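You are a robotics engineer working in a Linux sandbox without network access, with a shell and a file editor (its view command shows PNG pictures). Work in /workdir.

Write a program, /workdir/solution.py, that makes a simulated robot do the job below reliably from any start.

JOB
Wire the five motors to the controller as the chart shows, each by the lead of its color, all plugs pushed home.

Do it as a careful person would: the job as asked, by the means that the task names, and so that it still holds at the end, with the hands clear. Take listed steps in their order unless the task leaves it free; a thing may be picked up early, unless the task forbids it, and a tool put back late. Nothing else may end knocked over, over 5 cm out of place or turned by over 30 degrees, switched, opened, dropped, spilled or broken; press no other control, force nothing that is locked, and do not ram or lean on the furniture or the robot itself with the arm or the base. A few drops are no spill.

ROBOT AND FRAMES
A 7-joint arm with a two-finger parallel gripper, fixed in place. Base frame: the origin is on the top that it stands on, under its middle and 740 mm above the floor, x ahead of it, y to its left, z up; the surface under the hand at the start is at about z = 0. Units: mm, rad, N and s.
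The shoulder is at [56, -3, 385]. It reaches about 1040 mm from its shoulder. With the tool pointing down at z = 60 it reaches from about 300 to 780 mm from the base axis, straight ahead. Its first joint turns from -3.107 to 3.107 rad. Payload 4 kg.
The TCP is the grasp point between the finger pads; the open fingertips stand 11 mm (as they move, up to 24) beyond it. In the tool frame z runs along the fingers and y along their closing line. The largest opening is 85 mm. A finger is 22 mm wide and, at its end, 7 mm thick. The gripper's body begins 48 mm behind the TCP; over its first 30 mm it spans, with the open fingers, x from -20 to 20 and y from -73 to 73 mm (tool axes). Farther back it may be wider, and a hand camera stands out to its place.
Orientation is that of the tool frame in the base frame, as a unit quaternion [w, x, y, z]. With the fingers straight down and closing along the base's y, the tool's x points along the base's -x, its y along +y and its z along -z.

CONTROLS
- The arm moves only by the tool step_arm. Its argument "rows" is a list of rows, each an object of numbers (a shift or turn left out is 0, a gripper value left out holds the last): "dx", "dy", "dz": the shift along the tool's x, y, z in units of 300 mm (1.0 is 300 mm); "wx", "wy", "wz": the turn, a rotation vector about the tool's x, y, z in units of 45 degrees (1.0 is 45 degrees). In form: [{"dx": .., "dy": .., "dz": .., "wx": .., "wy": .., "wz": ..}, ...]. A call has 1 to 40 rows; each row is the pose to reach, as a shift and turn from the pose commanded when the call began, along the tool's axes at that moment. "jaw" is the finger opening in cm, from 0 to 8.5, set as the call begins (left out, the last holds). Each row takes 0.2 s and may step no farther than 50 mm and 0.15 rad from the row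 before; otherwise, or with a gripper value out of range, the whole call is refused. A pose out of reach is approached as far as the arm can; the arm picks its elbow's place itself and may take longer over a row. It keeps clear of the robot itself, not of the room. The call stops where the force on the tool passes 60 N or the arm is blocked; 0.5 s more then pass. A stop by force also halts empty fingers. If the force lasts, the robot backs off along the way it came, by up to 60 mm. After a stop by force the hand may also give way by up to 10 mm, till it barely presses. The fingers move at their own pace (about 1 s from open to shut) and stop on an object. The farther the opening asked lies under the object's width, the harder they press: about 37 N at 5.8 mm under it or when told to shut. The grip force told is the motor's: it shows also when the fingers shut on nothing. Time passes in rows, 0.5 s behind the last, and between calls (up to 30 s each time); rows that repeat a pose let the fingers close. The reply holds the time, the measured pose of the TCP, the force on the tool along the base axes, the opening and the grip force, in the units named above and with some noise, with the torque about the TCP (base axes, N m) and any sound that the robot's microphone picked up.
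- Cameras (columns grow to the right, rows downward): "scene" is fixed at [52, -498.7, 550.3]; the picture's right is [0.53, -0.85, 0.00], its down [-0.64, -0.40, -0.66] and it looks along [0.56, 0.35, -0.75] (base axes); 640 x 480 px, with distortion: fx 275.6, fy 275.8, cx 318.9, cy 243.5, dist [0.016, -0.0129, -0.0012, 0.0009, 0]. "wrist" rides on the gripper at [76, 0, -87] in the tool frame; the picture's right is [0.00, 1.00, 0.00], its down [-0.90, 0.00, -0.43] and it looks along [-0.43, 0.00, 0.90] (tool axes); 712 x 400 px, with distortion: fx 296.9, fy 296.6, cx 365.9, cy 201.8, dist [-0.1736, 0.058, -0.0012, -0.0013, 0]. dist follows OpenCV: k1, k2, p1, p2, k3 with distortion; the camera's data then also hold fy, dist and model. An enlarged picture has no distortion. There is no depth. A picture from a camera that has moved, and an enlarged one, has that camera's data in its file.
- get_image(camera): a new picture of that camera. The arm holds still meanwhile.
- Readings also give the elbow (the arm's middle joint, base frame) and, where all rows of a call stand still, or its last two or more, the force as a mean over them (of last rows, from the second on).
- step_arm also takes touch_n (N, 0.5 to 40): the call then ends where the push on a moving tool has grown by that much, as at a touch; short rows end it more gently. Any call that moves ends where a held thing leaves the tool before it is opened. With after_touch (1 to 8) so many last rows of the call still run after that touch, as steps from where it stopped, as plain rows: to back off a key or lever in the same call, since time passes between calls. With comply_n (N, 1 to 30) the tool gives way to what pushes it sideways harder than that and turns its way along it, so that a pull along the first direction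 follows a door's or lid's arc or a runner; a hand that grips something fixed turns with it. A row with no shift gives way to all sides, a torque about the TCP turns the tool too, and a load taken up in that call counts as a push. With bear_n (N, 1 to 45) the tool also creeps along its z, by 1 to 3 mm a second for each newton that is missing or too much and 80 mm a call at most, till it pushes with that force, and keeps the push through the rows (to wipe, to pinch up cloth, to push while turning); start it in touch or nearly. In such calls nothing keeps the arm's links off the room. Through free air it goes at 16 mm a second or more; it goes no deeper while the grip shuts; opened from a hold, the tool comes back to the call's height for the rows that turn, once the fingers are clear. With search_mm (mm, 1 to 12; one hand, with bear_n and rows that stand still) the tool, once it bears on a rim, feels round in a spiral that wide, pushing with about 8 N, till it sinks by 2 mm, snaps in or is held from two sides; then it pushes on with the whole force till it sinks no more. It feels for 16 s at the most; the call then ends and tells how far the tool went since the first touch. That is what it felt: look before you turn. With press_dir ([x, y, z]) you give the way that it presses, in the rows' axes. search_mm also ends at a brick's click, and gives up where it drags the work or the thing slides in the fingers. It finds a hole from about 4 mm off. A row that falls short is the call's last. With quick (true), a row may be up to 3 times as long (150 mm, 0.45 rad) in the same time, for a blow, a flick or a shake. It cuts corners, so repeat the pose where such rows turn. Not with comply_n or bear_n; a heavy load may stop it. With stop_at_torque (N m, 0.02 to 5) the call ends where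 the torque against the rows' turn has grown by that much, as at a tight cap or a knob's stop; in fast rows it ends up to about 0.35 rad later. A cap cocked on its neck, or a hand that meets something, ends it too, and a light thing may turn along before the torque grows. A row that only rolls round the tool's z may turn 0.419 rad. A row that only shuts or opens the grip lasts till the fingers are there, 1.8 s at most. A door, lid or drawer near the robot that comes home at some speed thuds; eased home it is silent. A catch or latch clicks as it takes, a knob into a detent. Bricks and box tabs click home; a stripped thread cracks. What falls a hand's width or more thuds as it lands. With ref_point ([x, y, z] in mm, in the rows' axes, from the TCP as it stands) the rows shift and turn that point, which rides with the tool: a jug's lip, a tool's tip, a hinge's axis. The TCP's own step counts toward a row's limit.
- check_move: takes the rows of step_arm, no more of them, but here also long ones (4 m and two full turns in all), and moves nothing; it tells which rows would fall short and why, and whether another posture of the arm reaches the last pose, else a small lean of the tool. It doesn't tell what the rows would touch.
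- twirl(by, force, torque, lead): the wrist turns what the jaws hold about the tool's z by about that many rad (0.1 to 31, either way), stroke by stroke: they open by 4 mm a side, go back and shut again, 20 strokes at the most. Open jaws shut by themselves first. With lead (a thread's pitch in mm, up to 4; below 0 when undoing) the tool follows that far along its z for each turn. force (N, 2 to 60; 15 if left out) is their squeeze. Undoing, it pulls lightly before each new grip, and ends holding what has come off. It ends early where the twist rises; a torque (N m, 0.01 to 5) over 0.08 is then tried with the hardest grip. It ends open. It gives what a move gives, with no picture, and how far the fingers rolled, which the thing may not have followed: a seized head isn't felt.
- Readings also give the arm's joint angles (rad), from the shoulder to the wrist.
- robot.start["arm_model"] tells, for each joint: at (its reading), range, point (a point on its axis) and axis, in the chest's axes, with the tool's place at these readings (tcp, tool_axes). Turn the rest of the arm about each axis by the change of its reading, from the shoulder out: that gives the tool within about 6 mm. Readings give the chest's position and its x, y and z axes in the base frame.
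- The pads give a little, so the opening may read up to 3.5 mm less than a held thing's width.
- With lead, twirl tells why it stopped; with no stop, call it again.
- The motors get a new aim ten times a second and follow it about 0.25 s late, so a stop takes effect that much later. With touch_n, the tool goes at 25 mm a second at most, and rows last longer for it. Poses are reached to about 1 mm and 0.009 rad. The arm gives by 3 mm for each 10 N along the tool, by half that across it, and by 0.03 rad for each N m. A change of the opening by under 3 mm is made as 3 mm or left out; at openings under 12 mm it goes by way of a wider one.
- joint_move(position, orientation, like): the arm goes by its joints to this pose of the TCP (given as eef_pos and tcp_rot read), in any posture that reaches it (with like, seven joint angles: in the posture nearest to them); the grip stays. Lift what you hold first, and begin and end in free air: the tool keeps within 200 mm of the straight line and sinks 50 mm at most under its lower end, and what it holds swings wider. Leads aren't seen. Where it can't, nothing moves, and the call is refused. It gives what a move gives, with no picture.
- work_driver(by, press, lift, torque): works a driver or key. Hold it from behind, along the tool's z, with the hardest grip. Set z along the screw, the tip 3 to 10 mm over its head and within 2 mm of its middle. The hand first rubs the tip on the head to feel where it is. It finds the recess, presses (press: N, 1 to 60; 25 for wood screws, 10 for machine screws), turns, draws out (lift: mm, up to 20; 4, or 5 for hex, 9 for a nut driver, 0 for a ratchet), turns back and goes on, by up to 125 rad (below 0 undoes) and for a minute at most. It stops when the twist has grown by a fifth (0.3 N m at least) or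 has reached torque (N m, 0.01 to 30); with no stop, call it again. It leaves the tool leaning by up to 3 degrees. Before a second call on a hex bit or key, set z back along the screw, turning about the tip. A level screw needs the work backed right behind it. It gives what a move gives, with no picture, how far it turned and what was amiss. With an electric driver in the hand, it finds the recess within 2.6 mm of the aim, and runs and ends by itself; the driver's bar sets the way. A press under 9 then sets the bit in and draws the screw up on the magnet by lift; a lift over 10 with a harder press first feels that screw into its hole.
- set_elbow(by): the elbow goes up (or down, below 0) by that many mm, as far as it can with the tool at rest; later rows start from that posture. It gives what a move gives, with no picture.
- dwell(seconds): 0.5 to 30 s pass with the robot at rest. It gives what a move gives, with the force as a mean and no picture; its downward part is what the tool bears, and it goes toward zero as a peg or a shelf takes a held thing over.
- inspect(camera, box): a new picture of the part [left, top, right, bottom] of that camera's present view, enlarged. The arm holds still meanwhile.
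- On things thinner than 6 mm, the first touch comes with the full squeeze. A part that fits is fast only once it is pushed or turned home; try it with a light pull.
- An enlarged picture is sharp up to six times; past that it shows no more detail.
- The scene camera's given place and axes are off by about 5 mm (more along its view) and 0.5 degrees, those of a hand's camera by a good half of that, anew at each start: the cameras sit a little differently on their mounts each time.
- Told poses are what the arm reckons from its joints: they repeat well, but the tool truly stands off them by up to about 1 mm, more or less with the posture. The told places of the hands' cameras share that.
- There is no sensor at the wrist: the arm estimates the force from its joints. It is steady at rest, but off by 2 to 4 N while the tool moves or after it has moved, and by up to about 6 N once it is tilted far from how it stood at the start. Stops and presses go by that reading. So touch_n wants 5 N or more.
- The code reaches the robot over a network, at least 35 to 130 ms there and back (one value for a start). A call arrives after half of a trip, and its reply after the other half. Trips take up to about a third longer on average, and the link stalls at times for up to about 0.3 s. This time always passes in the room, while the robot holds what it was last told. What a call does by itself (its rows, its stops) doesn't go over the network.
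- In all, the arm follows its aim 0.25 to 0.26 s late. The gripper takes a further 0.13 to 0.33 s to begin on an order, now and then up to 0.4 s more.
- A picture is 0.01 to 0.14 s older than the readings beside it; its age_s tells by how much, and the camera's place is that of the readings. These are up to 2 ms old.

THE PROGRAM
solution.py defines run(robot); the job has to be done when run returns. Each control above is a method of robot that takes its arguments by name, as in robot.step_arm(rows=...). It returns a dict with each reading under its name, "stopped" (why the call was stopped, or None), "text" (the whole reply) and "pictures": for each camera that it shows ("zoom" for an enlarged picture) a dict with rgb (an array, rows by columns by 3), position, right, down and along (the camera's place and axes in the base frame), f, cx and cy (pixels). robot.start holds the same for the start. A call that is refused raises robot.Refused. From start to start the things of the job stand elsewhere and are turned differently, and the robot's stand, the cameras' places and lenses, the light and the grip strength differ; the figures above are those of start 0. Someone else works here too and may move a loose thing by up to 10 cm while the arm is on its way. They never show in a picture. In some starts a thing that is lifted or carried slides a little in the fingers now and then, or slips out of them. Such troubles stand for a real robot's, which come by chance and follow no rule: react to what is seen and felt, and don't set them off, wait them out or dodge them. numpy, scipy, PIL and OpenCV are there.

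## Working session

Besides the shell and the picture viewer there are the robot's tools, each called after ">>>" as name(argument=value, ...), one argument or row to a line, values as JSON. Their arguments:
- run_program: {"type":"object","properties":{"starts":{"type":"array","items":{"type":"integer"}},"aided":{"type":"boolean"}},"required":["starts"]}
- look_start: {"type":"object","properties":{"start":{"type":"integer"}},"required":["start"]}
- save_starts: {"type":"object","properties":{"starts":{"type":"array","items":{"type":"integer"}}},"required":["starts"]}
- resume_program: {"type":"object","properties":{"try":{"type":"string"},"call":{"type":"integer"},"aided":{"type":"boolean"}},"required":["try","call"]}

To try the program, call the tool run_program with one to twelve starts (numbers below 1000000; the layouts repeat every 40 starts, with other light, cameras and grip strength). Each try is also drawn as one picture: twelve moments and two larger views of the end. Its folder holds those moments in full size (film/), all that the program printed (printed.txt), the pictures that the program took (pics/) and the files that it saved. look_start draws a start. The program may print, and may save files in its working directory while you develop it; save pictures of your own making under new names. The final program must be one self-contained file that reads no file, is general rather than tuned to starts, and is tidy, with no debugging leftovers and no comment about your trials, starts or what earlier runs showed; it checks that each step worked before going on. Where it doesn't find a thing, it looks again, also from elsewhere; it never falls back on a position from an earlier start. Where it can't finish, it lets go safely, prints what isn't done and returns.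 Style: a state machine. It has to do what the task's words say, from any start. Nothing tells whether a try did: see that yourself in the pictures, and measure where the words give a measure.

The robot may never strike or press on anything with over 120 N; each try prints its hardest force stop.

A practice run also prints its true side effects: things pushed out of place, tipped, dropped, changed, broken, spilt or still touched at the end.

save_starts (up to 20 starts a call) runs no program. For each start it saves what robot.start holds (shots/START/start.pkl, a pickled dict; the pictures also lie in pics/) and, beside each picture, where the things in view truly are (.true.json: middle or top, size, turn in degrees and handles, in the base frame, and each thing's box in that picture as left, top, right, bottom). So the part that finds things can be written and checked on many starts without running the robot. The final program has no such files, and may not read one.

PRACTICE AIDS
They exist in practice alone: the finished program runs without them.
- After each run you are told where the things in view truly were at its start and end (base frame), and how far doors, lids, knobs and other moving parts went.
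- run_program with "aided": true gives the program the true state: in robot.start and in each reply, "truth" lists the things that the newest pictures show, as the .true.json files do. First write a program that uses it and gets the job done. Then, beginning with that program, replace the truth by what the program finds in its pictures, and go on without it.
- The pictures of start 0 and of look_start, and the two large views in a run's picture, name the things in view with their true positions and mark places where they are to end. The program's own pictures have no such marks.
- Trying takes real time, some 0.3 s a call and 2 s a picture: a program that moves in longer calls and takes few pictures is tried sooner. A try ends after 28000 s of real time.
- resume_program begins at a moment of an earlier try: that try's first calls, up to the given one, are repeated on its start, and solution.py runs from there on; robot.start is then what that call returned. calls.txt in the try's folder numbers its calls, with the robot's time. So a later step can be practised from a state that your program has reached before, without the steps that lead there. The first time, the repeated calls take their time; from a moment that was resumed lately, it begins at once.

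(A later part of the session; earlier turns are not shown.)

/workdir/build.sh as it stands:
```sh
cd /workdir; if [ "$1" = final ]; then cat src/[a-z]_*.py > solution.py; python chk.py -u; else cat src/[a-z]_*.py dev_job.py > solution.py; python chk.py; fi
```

>>> run_program(
  starts=[73,74,75,77,79,45,47,55,56,57,60,59],
)

```text
start 73: the program ran to its end; ended at 648 s after 367 calls; force stops 0; side effects: none; picture: runs/031_start73/film.png
truly, at the start (base frame, mm): red motor lead middle [685.0, 271.0, 0.0]; red plug middle [599.0, 308.0, 6.0], turned 48.0 degrees; red plug middle [639.0, 353.0, 6.0], turned 48.0 degrees; green motor lead middle [423.0, 152.0, 3.0]; green plug middle [336.0, 187.0, 6.0], turned 50.0 degrees; green plug middle [374.0, 233.0, 6.0], turned 50.0 degrees; blue motor lead middle [763.0, 405.0, 3.0]; blue plug middle [673.0, 431.0, 6.0], turned 55.0 degrees; blue plug middle [707.0, 480.0, 6.0], turned 55.0 degrees; yellow motor lead middle [378.0, -40.0, 0.0]; yellow plug middle [303.0, 16.0, 6.0], turned 35.0 degrees; yellow plug middle [352.0, 50.0, 6.0], turned 35.0 degrees; orange motor lead middle [574.0, 316.0, 3.0]; orange plug middle [487.0, 352.0, 6.0], turned 49.0 degrees; orange plug middle [527.0, 397.0, 6.0], turned 49.0 degrees; wiring chart middle [252.0, 599.0, 133.0], turned 50.0 degrees
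truly, at the end (base frame, mm): red motor lead middle [367.0, 169.0, 17.0]; red plug middle [261.0, 178.0, 34.0], turned 45.0 degrees; red plug middle [347.0, 280.0, 34.0], turned 45.0 degrees; green motor lead middle [404.0, 206.0, 15.0]; green plug middle [306.0, 224.0, 34.0], turned 45.0 degrees; green plug middle [374.0, 307.0, 34.0], turned 44.0 degrees; blue motor lead middle [514.0, 319.0, 15.0]; blue plug middle [401.0, 334.0, 34.0], turned 45.0 degrees; blue plug middle [511.0, 429.0, 34.0], turned 45.0 degrees; yellow motor lead middle [550.0, 358.0, 15.0]; yellow plug middle [428.0, 361.0, 34.0], turned 45.0 degrees; yellow plug middle [557.0, 475.0, 34.0], turned 45.0 degrees; orange motor lead middle [584.0, 397.0, 15.0]; orange plug middle [455.0, 388.0, 34.0], turned 46.0 degrees; orange plug middle [603.0, 521.0, 34.0], turned 44.0 degrees; wiring chart middle [252.0, 599.0, 133.0], turned 50.0 degrees
g6 g1 r5^ rB! r0 o9b o4 y8^ y3 b2b^ b7 | seated 10 snapped 10 gaps 0.5..0.8 cpu 70 elbow 433 J2 short 0

start 74: the program ran to its end; ended at 825 s after 438 calls; force stops 0; side effects: none; picture: runs/031_start74/film.png
truly, at the start (base frame, mm): red motor lead middle [681.0, -268.0, 4.0]; red plug middle [682.0, -175.0, 6.0], turned -19.0 degrees; red plug middle [741.0, -193.0, 6.0], turned -22.0 degrees; green motor lead middle [355.0, -243.0, 3.0]; green plug middle [330.0, -152.0, 6.0], turned -3.0 degrees; green plug middle [389.0, -155.0, 6.0], turned -3.0 degrees; blue motor lead middle [920.0, -184.0, 3.0]; blue plug middle [864.0, -109.0, 6.0], turned 18.0 degrees; blue plug middle [921.0, -91.0, 6.0], turned 18.0 degrees; yellow motor lead middle [191.0, -302.0, 3.0]; yellow plug middle [223.0, -214.0, 6.0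], turned -39.0 degrees; yellow plug middle [270.0, -251.0, 6.0], turned -39.0 degrees; orange motor lead middle [598.0, -230.0, 3.0]; orange plug middle [538.0, -158.0, 6.0], turned 21.0 degrees; orange plug middle [594.0, -136.0, 6.0], turned 22.0 degrees
truly, at the end (base frame, mm): red motor lead middle [380.0, -190.0, 16.0]; red plug middle [310.0, -109.0, 34.0], turned 0.0 degrees; red plug middle [444.0, -98.0, 34.0], turned 0.0 degrees; green motor lead middle [430.0, -190.0, 15.0]; green plug middle [375.0, -109.0, 34.0], turned 1.0 degrees; green plug middle [482.0, -98.0, 34.0], turned -1.0 degrees; blue motor lead middle [594.0, -189.0, 18.0]; blue plug middle [665.0, -109.0, 34.0], turned 179.0 degrees; blue plug middle [520.0, -98.0, 34.0], turned -180.0 degrees; yellow motor lead middle [641.0, -186.0, 14.0]; yellow plug middle [558.0, -98.0, 34.0], turned 1.0 degrees; yellow plug middle [730.0, -109.0, 34.0], turned -1.0 degrees; orange motor lead middle [691.0, -182.0, 13.0]; orange plug middle [596.0, -98.0, 34.0], turned 1.0 degrees; orange plug middle [794.0, -109.0, 34.0], turned -2.0 degrees; wiring chart middle [655.0, 182.0, 133.0], turned -10.0 degrees
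g1 g6 r0^ r5 o4^ o9b y3^ y8 bH b7^!lif b7^ b2 | seated 10 snapped 10 gaps 0.5..0.9 cpu 88 elbow 344 J4 short 0

start 75: the program ran to its end; ended at 689 s after 366 calls; force stops 0; side effects: none; picture: runs/031_start75/film.png
truly, at the start (base frame, mm): red motor lead middle [610.0, -316.0, 2.0]; red plug middle [637.0, -226.0, 6.0], turned -36.0 degrees; red plug middle [686.0, -261.0, 6.0], turned -36.0 degrees; green motor lead middle [409.0, -320.0, 2.0]; green plug middle [402.0, -226.0, 6.0], turned -14.0 degrees; green plug middle [460.0, -241.0, 6.0], turned -14.0 degrees; blue motor lead middle [867.0, -295.0, 3.0]; blue plug middle [844.0, -204.0, 6.0], turned -5.0 degrees; blue plug middle [904.0, -209.0, 6.0], turned -5.0 degrees; yellow motor lead middle [251.0, -216.0, 3.0]; yellow plug middle [187.0, -148.0, 6.0], turned 24.0 degrees; yellow plug middle [242.0, -123.0, 6.0], turned 24.0 degrees; orange motor lead middle [557.0, -197.0, 3.0]; orange plug middle [548.0, -105.0, 6.0], turned -13.0 degrees; orange plug middle [606.0, -117.0, 6.0], turned -13.0 degrees
truly, at the end (base frame, mm): red motor lead middle [379.0, -190.0, 17.0]; red plug middle [310.0, -109.0, 35.0], turned -1.0 degrees; red plug middle [444.0, -98.0, 34.0], turned 0.0 degrees; green motor lead middle [431.0, -191.0, 15.0]; green plug middle [375.0, -109.0, 34.0], turned 1.0 degrees; green plug middle [482.0, -98.0, 34.0], turned 0.0 degrees; blue motor lead middle [589.0, -188.0, 14.0]; blue plug middle [520.0, -98.0, 34.0], turned 0.0 degrees; blue plug middle [665.0, -109.0, 34.0], turned 0.0 degrees; yellow motor lead middle [639.0, -186.0, 14.0]; yellow plug middle [558.0, -98.0, 34.0], turned 1.0 degrees; yellow plug middle [730.0, -109.0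, 34.0], turned -1.0 degrees; orange motor lead middle [689.0, -182.0, 14.0]; orange plug middle [596.0, -98.0, 34.0], turned 1.0 degrees; orange plug middle [794.0, -109.0, 34.0], turned -2.0 degrees; wiring chart middle [550.0, 187.0, 133.0], turned 0.0 degrees
g6 g1 r0^ r5b o4^ oM o9b y3^ y8 b2b^ b7 | seated 10 snapped 10 gaps 0.3..1.5 cpu 70 elbow 398 J2 short 0

start 77: the simulator could not run this start; take another

start 79: the program ran to its end; ended at 774 s after 428 calls; force stops 0; side effects: none; picture: runs/031_start79/film.png
truly, at the start (base frame, mm): red motor lead middle [783.0, -253.0, 3.0]; red plug middle [743.0, -168.0, 6.0], turned 6.0 degrees; red plug middle [803.0, -162.0, 6.0], turned 6.0 degrees; green motor lead middle [417.0, -257.0, 4.0]; green plug middle [410.0, -164.0, 6.0], turned -13.0 degrees; green plug middle [468.0, -177.0, 6.0], turned -15.0 degrees; blue motor lead middle [912.0, -211.0, 3.0]; blue plug middle [892.0, -120.0, 6.0], turned -7.0 degrees; blue plug middle [951.0, -126.0, 6.0], turned -6.0 degrees; yellow motor lead middle [342.0, -284.0, 4.0]; yellow plug middle [293.0, -204.0, 6.0], turned 12.0 degrees; yellow plug middle [353.0, -191.0, 6.0], turned 12.0 degrees; orange motor lead middle [513.0, -273.0, 3.0]; orange plug middle [527.0, -181.0, 6.0], turned -27.0 degrees; orange plug middle [581.0, -208.0, 6.0], turned -28.0 degrees; wiring chart middle [675.0, 113.0, 133.0], turned -2.0 degrees
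truly, at the end (base frame, mm): red motor lead middle [429.0, -191.0, 20.0]; red plug middle [360.0, -109.0, 34.0], turned 1.0 degrees; red plug middle [494.0, -98.0, 34.0], turned -1.0 degrees; green motor lead middle [496.0, -190.0, 23.0]; green plug middle [425.0, -109.0, 34.0], turned 0.0 degrees; green plug middle [532.0, -98.0, 35.0], turned -1.0 degrees; blue motor lead middle [638.0, -185.0, 15.0]; blue plug middle [570.0, -98.0, 34.0], turned 0.0 degrees; blue plug middle [715.0, -109.0, 34.0], turned 0.0 degrees; yellow motor lead middle [689.0, -186.0, 14.0]; yellow plug middle [608.0, -98.0, 34.0], turned 1.0 degrees; yellow plug middle [780.0, -109.0, 34.0], turned -1.0 degrees; orange motor lead middle [733.0, -184.0, 16.0]; orange plug middle [646.0, -98.0, 34.0], turned 1.0 degrees; orange plug middle [844.0, -109.0, 34.0], turned -3.0 degrees; wiring chart middle [675.0, 113.0, 133.0], turned -2.0 degrees
g6 g1 r5^ r0 y3^ y8b o4^ oM o9b bC b2^ b7 | seated 10 snapped 10 gaps 0.4..1.0 cpu 86 elbow 376 J3 short 0

start 45: the program ran to its end; ended at 616 s after 358 calls; force stops 0; side effects: none; picture: runs/031_start45/film.png
truly, at the start (base frame, mm): red motor lead middle [303.0, -589.0, 3.0]; red plug middle [339.0, -502.0, 6.0], turned -41.0 degrees; red plug middle [384.0, -541.0, 6.0], turned -41.0 degrees; green motor lead middle [136.0, -364.0, 3.0]; green plug middle [147.0, -271.0, 6.0], turned -26.0 degrees; green plug middle [201.0, -297.0, 6.0], turned -26.0 degrees; blue motor lead middle [449.0, -596.0, 3.0]; blue plug middle [533.0, -553.0, 6.0], turned -81.0 degrees; blue plug middle [542.0, -613.0, 6.0], turned -81.0 degrees; yellow motor lead middle [-31.0, -282.0, 2.0]; yellow plug middle [44.0, -226.0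, 6.0], turned -72.0 degrees; yellow plug middle [63.0, -283.0, 6.0], turned -72.0 degrees; orange motor lead middle [360.0, -516.0, 3.0]; orange plug middle [381.0, -424.0, 6.0], turned -32.0 degrees; orange plug middle [432.0, -456.0, 6.0], turned -32.0 degrees; wiring chart middle [577.0, -189.0, 133.0], turned -59.0 degrees
truly, at the end (base frame, mm): red motor lead middle [168.0, -295.0, 17.0]; red plug middle [178.0, -190.0, 35.0], turned -44.0 degrees; red plug middle [280.0, -277.0, 34.0], turned -45.0 degrees; green motor lead middle [206.0, -333.0, 15.0]; green plug middle [224.0, -236.0, 34.0], turned -45.0 degrees; green plug middle [307.0, -304.0, 34.0], turned -45.0 degrees; blue motor lead middle [316.0, -442.0, 16.0]; blue plug middle [334.0, -331.0, 34.0], turned -45.0 degrees; blue plug middle [429.0, -441.0, 34.0], turned -45.0 degrees; yellow motor lead middle [358.0, -479.0, 15.0]; yellow plug middle [361.0, -358.0, 34.0], turned -45.0 degrees; yellow plug middle [475.0, -487.0, 34.0], turned -46.0 degrees; orange motor lead middle [396.0, -512.0, 15.0]; orange plug middle [388.0, -385.0, 34.0], turned -44.0 degrees; orange plug middle [521.0, -533.0, 34.0], turned -45.0 degrees; wiring chart middle [577.0, -189.0, 133.0], turned -59.0 degrees
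g1 g6 r5^ rB! r0 o4 o9 y8^ y3 b7^ b2 | seated 10 snapped 10 gaps 0.5..0.8 cpu 67 elbow 397 J2 short 0

start 47: the program ran to its end; ended at 723 s after 394 calls; force stops 0; side effects: none; picture: runs/031_start47/film.png
truly, at the start (base frame, mm): red motor lead middle [669.0, -238.0, 4.0]; red plug middle [676.0, -145.0, 6.0], turned -23.0 degrees; red plug middle [732.0, -167.0, 7.0], turned -23.0 degrees; green motor lead middle [450.0, -249.0, 3.0]; green plug middle [399.0, -170.0, 6.0], turned 14.0 degrees; green plug middle [456.0, -156.0, 6.0], turned 15.0 degrees; blue motor lead middle [700.0, -161.0, 3.0]; blue plug middle [714.0, -68.0, 6.0], turned -27.0 degrees; blue plug middle [768.0, -96.0, 6.0], turned -27.0 degrees; yellow motor lead middle [245.0, -172.0, 3.0]; yellow plug middle [245.0, -79.0, 6.0], turned -18.0 degrees; yellow plug middle [302.0, -98.0, 6.0], turned -18.0 degrees; orange motor lead middle [522.0, -148.0, 3.0]; orange plug middle [454.0, -81.0, 6.0], turned 28.0 degrees; orange plug middle [508.0, -55.0, 6.0], turned 26.0 degrees
truly, at the end (base frame, mm): red motor lead middle [380.0, -139.0, 17.0]; red plug middle [310.0, -59.0, 34.0], turned 1.0 degrees; red plug middle [444.0, -48.0, 34.0], turned -1.0 degrees; green motor lead middle [432.0, -140.0, 15.0]; green plug middle [375.0, -59.0, 34.0], turned 1.0 degrees; green plug middle [482.0, -48.0, 34.0], turned -1.0 degrees; blue motor lead middle [585.0, -139.0, 15.0]; blue plug middle [520.0, -48.0, 34.0], turned 1.0 degrees; blue plug middle [665.0, -59.0, 34.0], turned -1.0 degrees; yellow motor lead middle [641.0, -136.0, 16.0]; yellow plug middle [558.0, -48.0, 34.0], turned 0.0 degrees; yellow plug middle [730.0, -59.0, 34.0], turned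 0.0 degrees; orange motor lead middle [691.0, -132.0, 13.0]; orange plug middle [596.0, -48.0, 34.0], turned 1.0 degrees; orange plug middle [795.0, -59.0, 34.0], turned -1.0 degrees; wiring chart middle [523.0, 229.0, 133.0], turned 11.0 degrees
o4^ oM oM o9b g6 g1 b7^ b2 r5^ r0 y3^ y8 | seated 10 snapped 10 gaps 0.3..0.8 cpu 81 elbow 433 J2 short 0

start 55: the program ran to its end; ended at 648 s after 369 calls; force stops 0; side effects: none; picture: runs/031_start55/film.png
truly, at the start (base frame, mm): red motor lead middle [684.0, -189.0, 0.0]; red plug middle [693.0, -95.0, 6.0], turned -24.0 degrees; red plug middle [748.0, -120.0, 6.0], turned -24.0 degrees; green motor lead middle [474.0, -116.0, 3.0]; green plug middle [443.0, -28.0, 6.0], turned 0.0 degrees; green plug middle [503.0, -27.0, 6.0], turned 0.0 degrees; blue motor lead middle [877.0, -56.0, 3.0]; blue plug middle [822.0, 20.0, 6.0], turned 17.0 degrees; blue plug middle [879.0, 38.0, 6.0], turned 17.0 degrees; yellow motor lead middle [343.0, -184.0, 1.0]; yellow plug middle [297.0, -102.0, 6.0], turned 11.0 degrees; yellow plug middle [356.0, -91.0, 6.0], turned 11.0 degrees; orange motor lead middle [654.0, -51.0, 3.0]; orange plug middle [595.0, 9.0, 6.0], turned 38.0 degrees; orange plug middle [642.0, 46.0, 6.0], turned 38.0 degrees
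truly, at the end (base frame, mm): red motor lead middle [431.0, -40.0, 15.0]; red plug middle [360.0, 41.0, 33.0], turned 1.0 degrees; red plug middle [494.0, 52.0, 34.0], turned -1.0 degrees; green motor lead middle [480.0, -40.0, 15.0]; green plug middle [425.0, 41.0, 34.0], turned 0.0 degrees; green plug middle [532.0, 52.0, 34.0], turned 0.0 degrees; blue motor lead middle [640.0, -38.0, 14.0]; blue plug middle [570.0, 52.0, 34.0], turned 0.0 degrees; blue plug middle [715.0, 41.0, 34.0], turned 0.0 degrees; yellow motor lead middle [691.0, -37.0, 15.0]; yellow plug middle [608.0, 52.0, 34.0], turned 1.0 degrees; yellow plug middle [780.0, 41.0, 33.0], turned 0.0 degrees; orange motor lead middle [737.0, -32.0, 17.0]; orange plug middle [646.0, 52.0, 34.0], turned 1.0 degrees; orange plug middle [845.0, 41.0, 34.0], turned 0.0 degrees; wiring chart middle [510.0, 301.0, 133.0], turned 8.0 degrees
g6 g1 r0^ r5++ b2b^ b7 o4^ o9b y3^ y8b | seated 10 snapped 10 gaps 0.3..1.0 cpu 64 elbow 419 J2 short 0

start 56: the program ran to its end; ended at 611 s after 342 calls; force stops 0; side effects: none; picture: runs/031_start56/film.png
truly, at the start (base frame, mm): red motor lead middle [683.0, 358.0, 3.0]; red plug middle [593.0, 386.0, 6.0], turned 54.0 degrees; red plug middle [628.0, 435.0, 6.0], turned 54.0 degrees; green motor lead middle [402.0, 166.0, 3.0]; green plug middle [344.0, 240.0, 6.0], turned 19.0 degrees; green plug middle [401.0, 260.0, 6.0], turned 19.0 degrees; blue motor lead middle [685.0, 455.0, 3.0]; blue plug middle [594.0, 504.0, 6.0], turned 17.0 degrees; blue plug middle [651.0, 522.0, 6.0], turned 17.0 degrees; yellow motor lead middle [317.0, -44.0, 3.0]; yellow plug middle [271.0, 38.0, 6.0], turned 11.0 degrees; yellow plug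 middle [330.0, 49.0, 6.0], turned 11.0 degrees; orange motor lead middle [562.0, 283.0, 3.0]; orange plug middle [475.0, 317.0, 6.0], turned 50.0 degrees; orange plug middle [513.0, 363.0, 6.0], turned 50.0 degrees
truly, at the end (base frame, mm): red motor lead middle [365.0, 169.0, 15.0]; red plug middle [261.0, 178.0, 34.0], turned 45.0 degrees; red plug middle [348.0, 280.0, 34.0], turned 45.0 degrees; green motor lead middle [403.0, 204.0, 17.0]; green plug middle [307.0, 224.0, 34.0], turned 46.0 degrees; green plug middle [374.0, 307.0, 34.0], turned 45.0 degrees; blue motor lead middle [515.0, 342.0, 17.0]; blue plug middle [401.0, 334.0, 34.0], turned 44.0 degrees; blue plug middle [512.0, 429.0, 34.0], turned 46.0 degrees; yellow motor lead middle [551.0, 358.0, 16.0]; yellow plug middle [428.0, 361.0, 34.0], turned 45.0 degrees; yellow plug middle [557.0, 475.0, 34.0], turned 44.0 degrees; orange motor lead middle [582.0, 395.0, 15.0]; orange plug middle [455.0, 388.0, 34.0], turned 46.0 degrees; orange plug middle [603.0, 521.0, 34.0], turned 45.0 degrees; wiring chart middle [210.0, 554.0, 133.0], turned 37.0 degrees
g6 g1 r5^ r0 b2^ b7 o4^ o9b y8^ y3 | seated 10 snapped 10 gaps 0.2..0.8 cpu 61 elbow 421 J1 short 0

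start 57: the program ran to its end; ended at 748 s after 423 calls; force stops 0; side effects: none; picture: runs/031_start57/film.png
truly, at the start (base frame, mm): red motor lead middle [755.0, -105.0, 3.0]; red plug middle [702.0, -27.0, 6.0], turned 16.0 degrees; red plug middle [760.0, -11.0, 6.0], turned 16.0 degrees; green motor lead middle [384.0, -161.0, 4.0]; green plug middle [415.0, -72.0, 6.0], turned -37.0 degrees; green plug middle [462.0, -109.0, 6.0], turned -37.0 degrees; blue motor lead middle [907.0, -121.0, 3.0]; blue plug middle [849.0, -48.0, 6.0], turned 20.0 degrees; blue plug middle [905.0, -27.0, 6.0], turned 20.0 degrees; yellow motor lead middle [305.0, -133.0, 4.0]; yellow plug middle [274.0, -45.0, 6.0], turned 2.0 degrees; yellow plug middle [334.0, -43.0, 6.0], turned 1.0 degrees; orange motor lead middle [556.0, -186.0, 3.0]; orange plug middle [541.0, -93.0, 6.0], turned -10.0 degrees; orange plug middle [600.0, -103.0, 6.0], turned -10.0 degrees; wiring chart middle [543.0, 241.0, 133.0], turned -11.0 degrees
truly, at the end (base frame, mm): red motor lead middle [427.0, -90.0, 17.0]; red plug middle [360.0, -9.0, 34.0], turned 1.0 degrees; red plug middle [494.0, 2.0, 34.0], turned -1.0 degrees; green motor lead middle [479.0, -90.0, 15.0]; green plug middle [425.0, -9.0, 34.0], turned 0.0 degrees; green plug middle [532.0, 2.0, 34.0], turned -1.0 degrees; blue motor lead middle [641.0, -89.0, 15.0]; blue plug middle [571.0, 2.0, 33.0], turned 2.0 degrees; blue plug middle [715.0, -9.0, 34.0], turned 0.0 degrees; yellow motor lead middle [695.0, -87.0, 14.0]; yellow plug middle [608.0, 2.0, 34.0], turned 1.0 degrees; yellow plug middle [780.0, -9.0, 34.0], turned -1.0 degrees; orange motor lead middle [738.0, -83.0, 15.0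]; orange plug middle [646.0, 2.0, 34.0], turned 0.0 degrees; orange plug middle [844.0, -9.0, 34.0], turned -2.0 degrees; wiring chart middle [543.0, 241.0, 133.0], turned -11.0 degrees
g6 g1 r0^ r5 o9b^!lin o4 o9b y3^ y8 bB b2^++ b7 | seated 10 snapped 10 gaps 0.4..1.4 cpu 79 elbow 435 J3 short 0

start 60: the program ran to its end; ended at 682 s after 365 calls; force stops 0; side effects: none; picture: runs/031_start60/film.png
truly, at the start (base frame, mm): red motor lead middle [778.0, -232.0, 3.0]; red plug middle [742.0, -155.0, 6.0], turned 20.0 degrees; red plug middle [799.0, -135.0, 6.0], turned 20.0 degrees; green motor lead middle [399.0, -276.0, 3.0]; green plug middle [422.0, -185.0, 6.0], turned -33.0 degrees; green plug middle [473.0, -217.0, 6.0], turned -33.0 degrees; blue motor lead middle [876.0, -356.0, -3.0]; blue plug middle [835.0, -272.0, 6.0], turned 7.0 degrees; blue plug middle [895.0, -265.0, 6.0], turned 7.0 degrees; yellow motor lead middle [272.0, -107.0, 4.0]; yellow plug middle [210.0, -30.0, 6.0], turned 23.0 degrees; yellow plug middle [265.0, -6.0, 6.0], turned 24.0 degrees; orange motor lead middle [532.0, -270.0, 3.0]; orange plug middle [544.0, -177.0, 6.0], turned -26.0 degrees; orange plug middle [598.0, -203.0, 6.0], turned -26.0 degrees
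truly, at the end (base frame, mm): red motor lead middle [413.0, -189.0, 17.0]; red plug middle [360.0, -109.0, 34.0], turned 1.0 degrees; red plug middle [494.0, -98.0, 34.0], turned -1.0 degrees; green motor lead middle [481.0, -190.0, 15.0]; green plug middle [425.0, -109.0, 34.0], turned 0.0 degrees; green plug middle [532.0, -98.0, 34.0], turned 0.0 degrees; blue motor lead middle [639.0, -188.0, 14.0]; blue plug middle [570.0, -98.0, 34.0], turned 1.0 degrees; blue plug middle [715.0, -109.0, 34.0], turned 0.0 degrees; yellow motor lead middle [689.0, -190.0, 18.0]; yellow plug middle [608.0, -98.0, 34.0], turned 0.0 degrees; yellow plug middle [780.0, -109.0, 34.0], turned 0.0 degrees; orange motor lead middle [743.0, -183.0, 14.0]; orange plug middle [646.0, -98.0, 34.0], turned 0.0 degrees; orange plug middle [844.0, -109.0, 35.0], turned -3.0 degrees; wiring chart middle [607.0, 190.0, 133.0], turned -3.0 degrees
g6 g1 r5^ r0 o9b^ o4 bM b2^ b7 y3^ y8b | seated 10 snapped 10 gaps 0.4..1.2 cpu 61 elbow 368 J1 short 0

start 59: the program ran to its end; ended at 697 s after 374 calls; force stops 0; side effects: none; picture: runs/031_start59/film.png
truly, at the start (base frame, mm): red motor lead middle [654.0, -214.0, 3.0]; red plug middle [643.0, -121.0, 6.0], turned -12.0 degrees; red plug middle [701.0, -133.0, 6.0], turned -12.0 degrees; green motor lead middle [381.0, -269.0, 3.0]; green plug middle [352.0, -180.0, 6.0], turned -1.0 degrees; green plug middle [412.0, -181.0, 6.0], turned -1.0 degrees; blue motor lead middle [955.0, -129.0, 3.0]; blue plug middle [879.0, -73.0, 6.0], turned 35.0 degrees; blue plug middle [928.0, -39.0, 6.0], turned 35.0 degrees; yellow motor lead middle [283.0, -223.0, 3.0]; yellow plug middle [244.0, -147.0, 6.0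], turned 20.0 degrees; yellow plug middle [301.0, -126.0, 6.0], turned 20.0 degrees; orange motor lead middle [531.0, -251.0, 3.0]; orange plug middle [513.0, -159.0, 6.0], turned -8.0 degrees; orange plug middle [573.0, -167.0, 6.0], turned -8.0 degrees
truly, at the end (base frame, mm): red motor lead middle [379.0, -190.0, 18.0]; red plug middle [310.0, -109.0, 34.0], turned 1.0 degrees; red plug middle [444.0, -98.0, 34.0], turned -1.0 degrees; green motor lead middle [430.0, -190.0, 15.0]; green plug middle [375.0, -109.0, 34.0], turned 0.0 degrees; green plug middle [482.0, -98.0, 34.0], turned 0.0 degrees; blue motor lead middle [593.0, -189.0, 19.0]; blue plug middle [665.0, -109.0, 34.0], turned 180.0 degrees; blue plug middle [520.0, -98.0, 34.0], turned -180.0 degrees; yellow motor lead middle [633.0, -185.0, 14.0]; yellow plug middle [558.0, -98.0, 34.0], turned 1.0 degrees; yellow plug middle [730.0, -109.0, 34.0], turned 0.0 degrees; orange motor lead middle [690.0, -182.0, 15.0]; orange plug middle [596.0, -98.0, 34.0], turned 1.0 degrees; orange plug middle [795.0, -109.0, 35.0], turned 0.0 degrees
g6 g1 r5^ r0 o4^ o9b y3^ y8 bH b7^ b2 | seated 10 snapped 10 gaps 0.5..0.9 cpu 64 elbow 342 J2 short 0
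```

```bash
cd /workdir && diff -r src old/src_030 && echo same; cat chk.py ed.py; sh build.sh final; wc solution.py; cp solution.py old/solution_030_final.py; ls runs | tail -12
```

```text
same
"""static check: undefined globals, unused top-level names, unknown self attributes"""
import ast,builtins,symtable,sys,re
src=open('solution.py').read(); top=symtable.symtable(src,'s','exec'); defined={s.get_name() for s in top.get_symbols() if s.is_assigned() or s.is_imported()}
used=set()
def walk(t):
    for s in t.get_symbols():
        if s.is_referenced() and (s.is_global() or t is top):
            used.add(s.get_name())
            if s.get_name() not in defined and not hasattr(builtins,s.get_name()): print('UNDEFINED',s.get_name(),'in',t.get_name())
        if '-u' in sys.argv and t.get_type()=='function' and s.is_local() and not s.is_referenced() and s.get_name() not in('_','self') and not any(s.get_name() in [x.get_name() for x in c.get_symbols()] for c in t.get_children()): print('unused local',s.get_name(),'in',t.get_name())
    for c in t.get_children(): walk(c)
walk(top); assert 'run' in defined
tree=ast.parse(src); attrs={}
for c in [n for n in tree.body if isinstance(n,ast.ClassDef)]:
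    have={n.name for n in c.body if isinstance(n,ast.FunctionDef)}|{n.target.id for n in c.body if isinstance(n,ast.AnnAssign)}|{n.attr for n in ast.walk(c) if isinstance(n,ast.Attribute) and isinstance(n.ctx,ast.Store)}
    attrs[c.name]=have
    for n in ast.walk(c):
        if isinstance(n,ast.Attribute) and isinstance(n.value,ast.Name) and n.value.id=='self' and n.attr not in have and not c.bases: print('NO ATTR',c.name,n.attr,n.lineno)
for n in ast.walk(tree):
    if isinstance(n,ast.Attribute):
        o=n.value.id if isinstance(n.value,ast.Name) else n.value.attr if isinstance(n.value,ast.Attribute) else None
        if o and o.capitalize() in attrs and o in('arm','bench','planner') and n.attr not in attrs[o.capitalize()]: print('NO ATTR',o,n.attr,n.lineno)
if '-u' in sys.argv:
    print('unused',defined-used-{'run'}); al={n.attr for n in ast.walk(tree) if isinstance(n,ast.Attribute) and isinstance(n.ctx,ast.Load)}
    print('unused attrs',{c:[a for a in h if a not in al and not a.startswith('__')] for c,h in attrs.items()}); print('long',[i+1 for i,l in enumerate(src.split('\n')) if len(l)>120])
import solution; print('ok',len(src.split('\n')),'lines')
def sub(f,*pairs):
    f='/workdir/'+(f if '/' in f or f.startswith('dev') else 'src/'+f); s=open(f).read()
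    for a,b in zip(pairs[::2],pairs[1::2]):
        if isinstance(a,tuple):
            i=s.index(a[0]); j=s.index(a[1],i) if a[1] else len(s); s=s[:i]+b+s[j:]
        else:
            assert s.count(a)==1,(f,s.count(a),a[:80]); s=s.replace(a,b)
    open(f,'w').write(s)
unused local .0 in genexpr
unused local extra in lead_masks
unused local .0 in genexpr
unused local yaws in find_rig
unused local slack in sides
unused local reach in calibrate
unused local rig in misfit
unused local .0 in genexpr
unused local x in read_wiring
unused local dark in read_wiring
unused local .0 in genexpr
unused local front in plug_outline
unused local .0 in genexpr
unused local pose in misses
unused local .0 in genexpr
unused local colour in match_plug
unused local .0 in genexpr
unused local .0 in genexpr
unused local roll in resting_plug
unused local .0 in genexpr
unused local .0 in genexpr
unused local .0 in genexpr
unused local .0 in genexpr
unused local seated in __init__
unused local cells in __init__
unused local nearest in __init__
unused local masks in __init__
unused local .0 in genexpr
unused local .0 in genexpr
unused local colour in points_near
unused local outside in points_near
unused local sparse in points_near
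unused local .0 in genexpr
unused local pitch in hand_points
unused local plan in lambda
unused local .0 in genexpr
unused local .0 in genexpr
unused local pose in tilted
unused local pivot in tilted
unused local size in tilted
unused local angle in tilted
unused local lean in tilted
unused local .0 in genexpr
unused local height in route
unused local .0 in genexpr
unused local .0 in genexpr
unused local .0 in genexpr
unused local .0 in genexpr
unused local heading in add_laying
unused local way in add_laying
unused local .0 in genexpr
unused local .0 in genexpr
unused local .0 in genexpr
unused local .0 in genexpr
unused local .0 in genexpr
unused local .0 in genexpr
unused local .0 in genexpr
unused local .0 in genexpr
unused local .0 in genexpr
unused local .0 in genexpr
unused local way in find_rig
unused local views in read_chart
unused local shift in survey
unused local .0 in genexpr
unused {'SOCKET_HEIGHT'}
unused attrs {'Pose': [], 'View': [], 'Arm': [], 'Plug': [], 'Bench': [], 'Plan': [], 'Planner': [], 'Job': []}
long [445, 599, 815, 822, 1257, 1318]
ok 1886 lines
 1885 11588 95524 solution.py
030_start78
031_start45
031_start47
031_start55
031_start56
031_start57
031_start59
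031_start60
031_start73
031_start74
031_start75
031_start79
```

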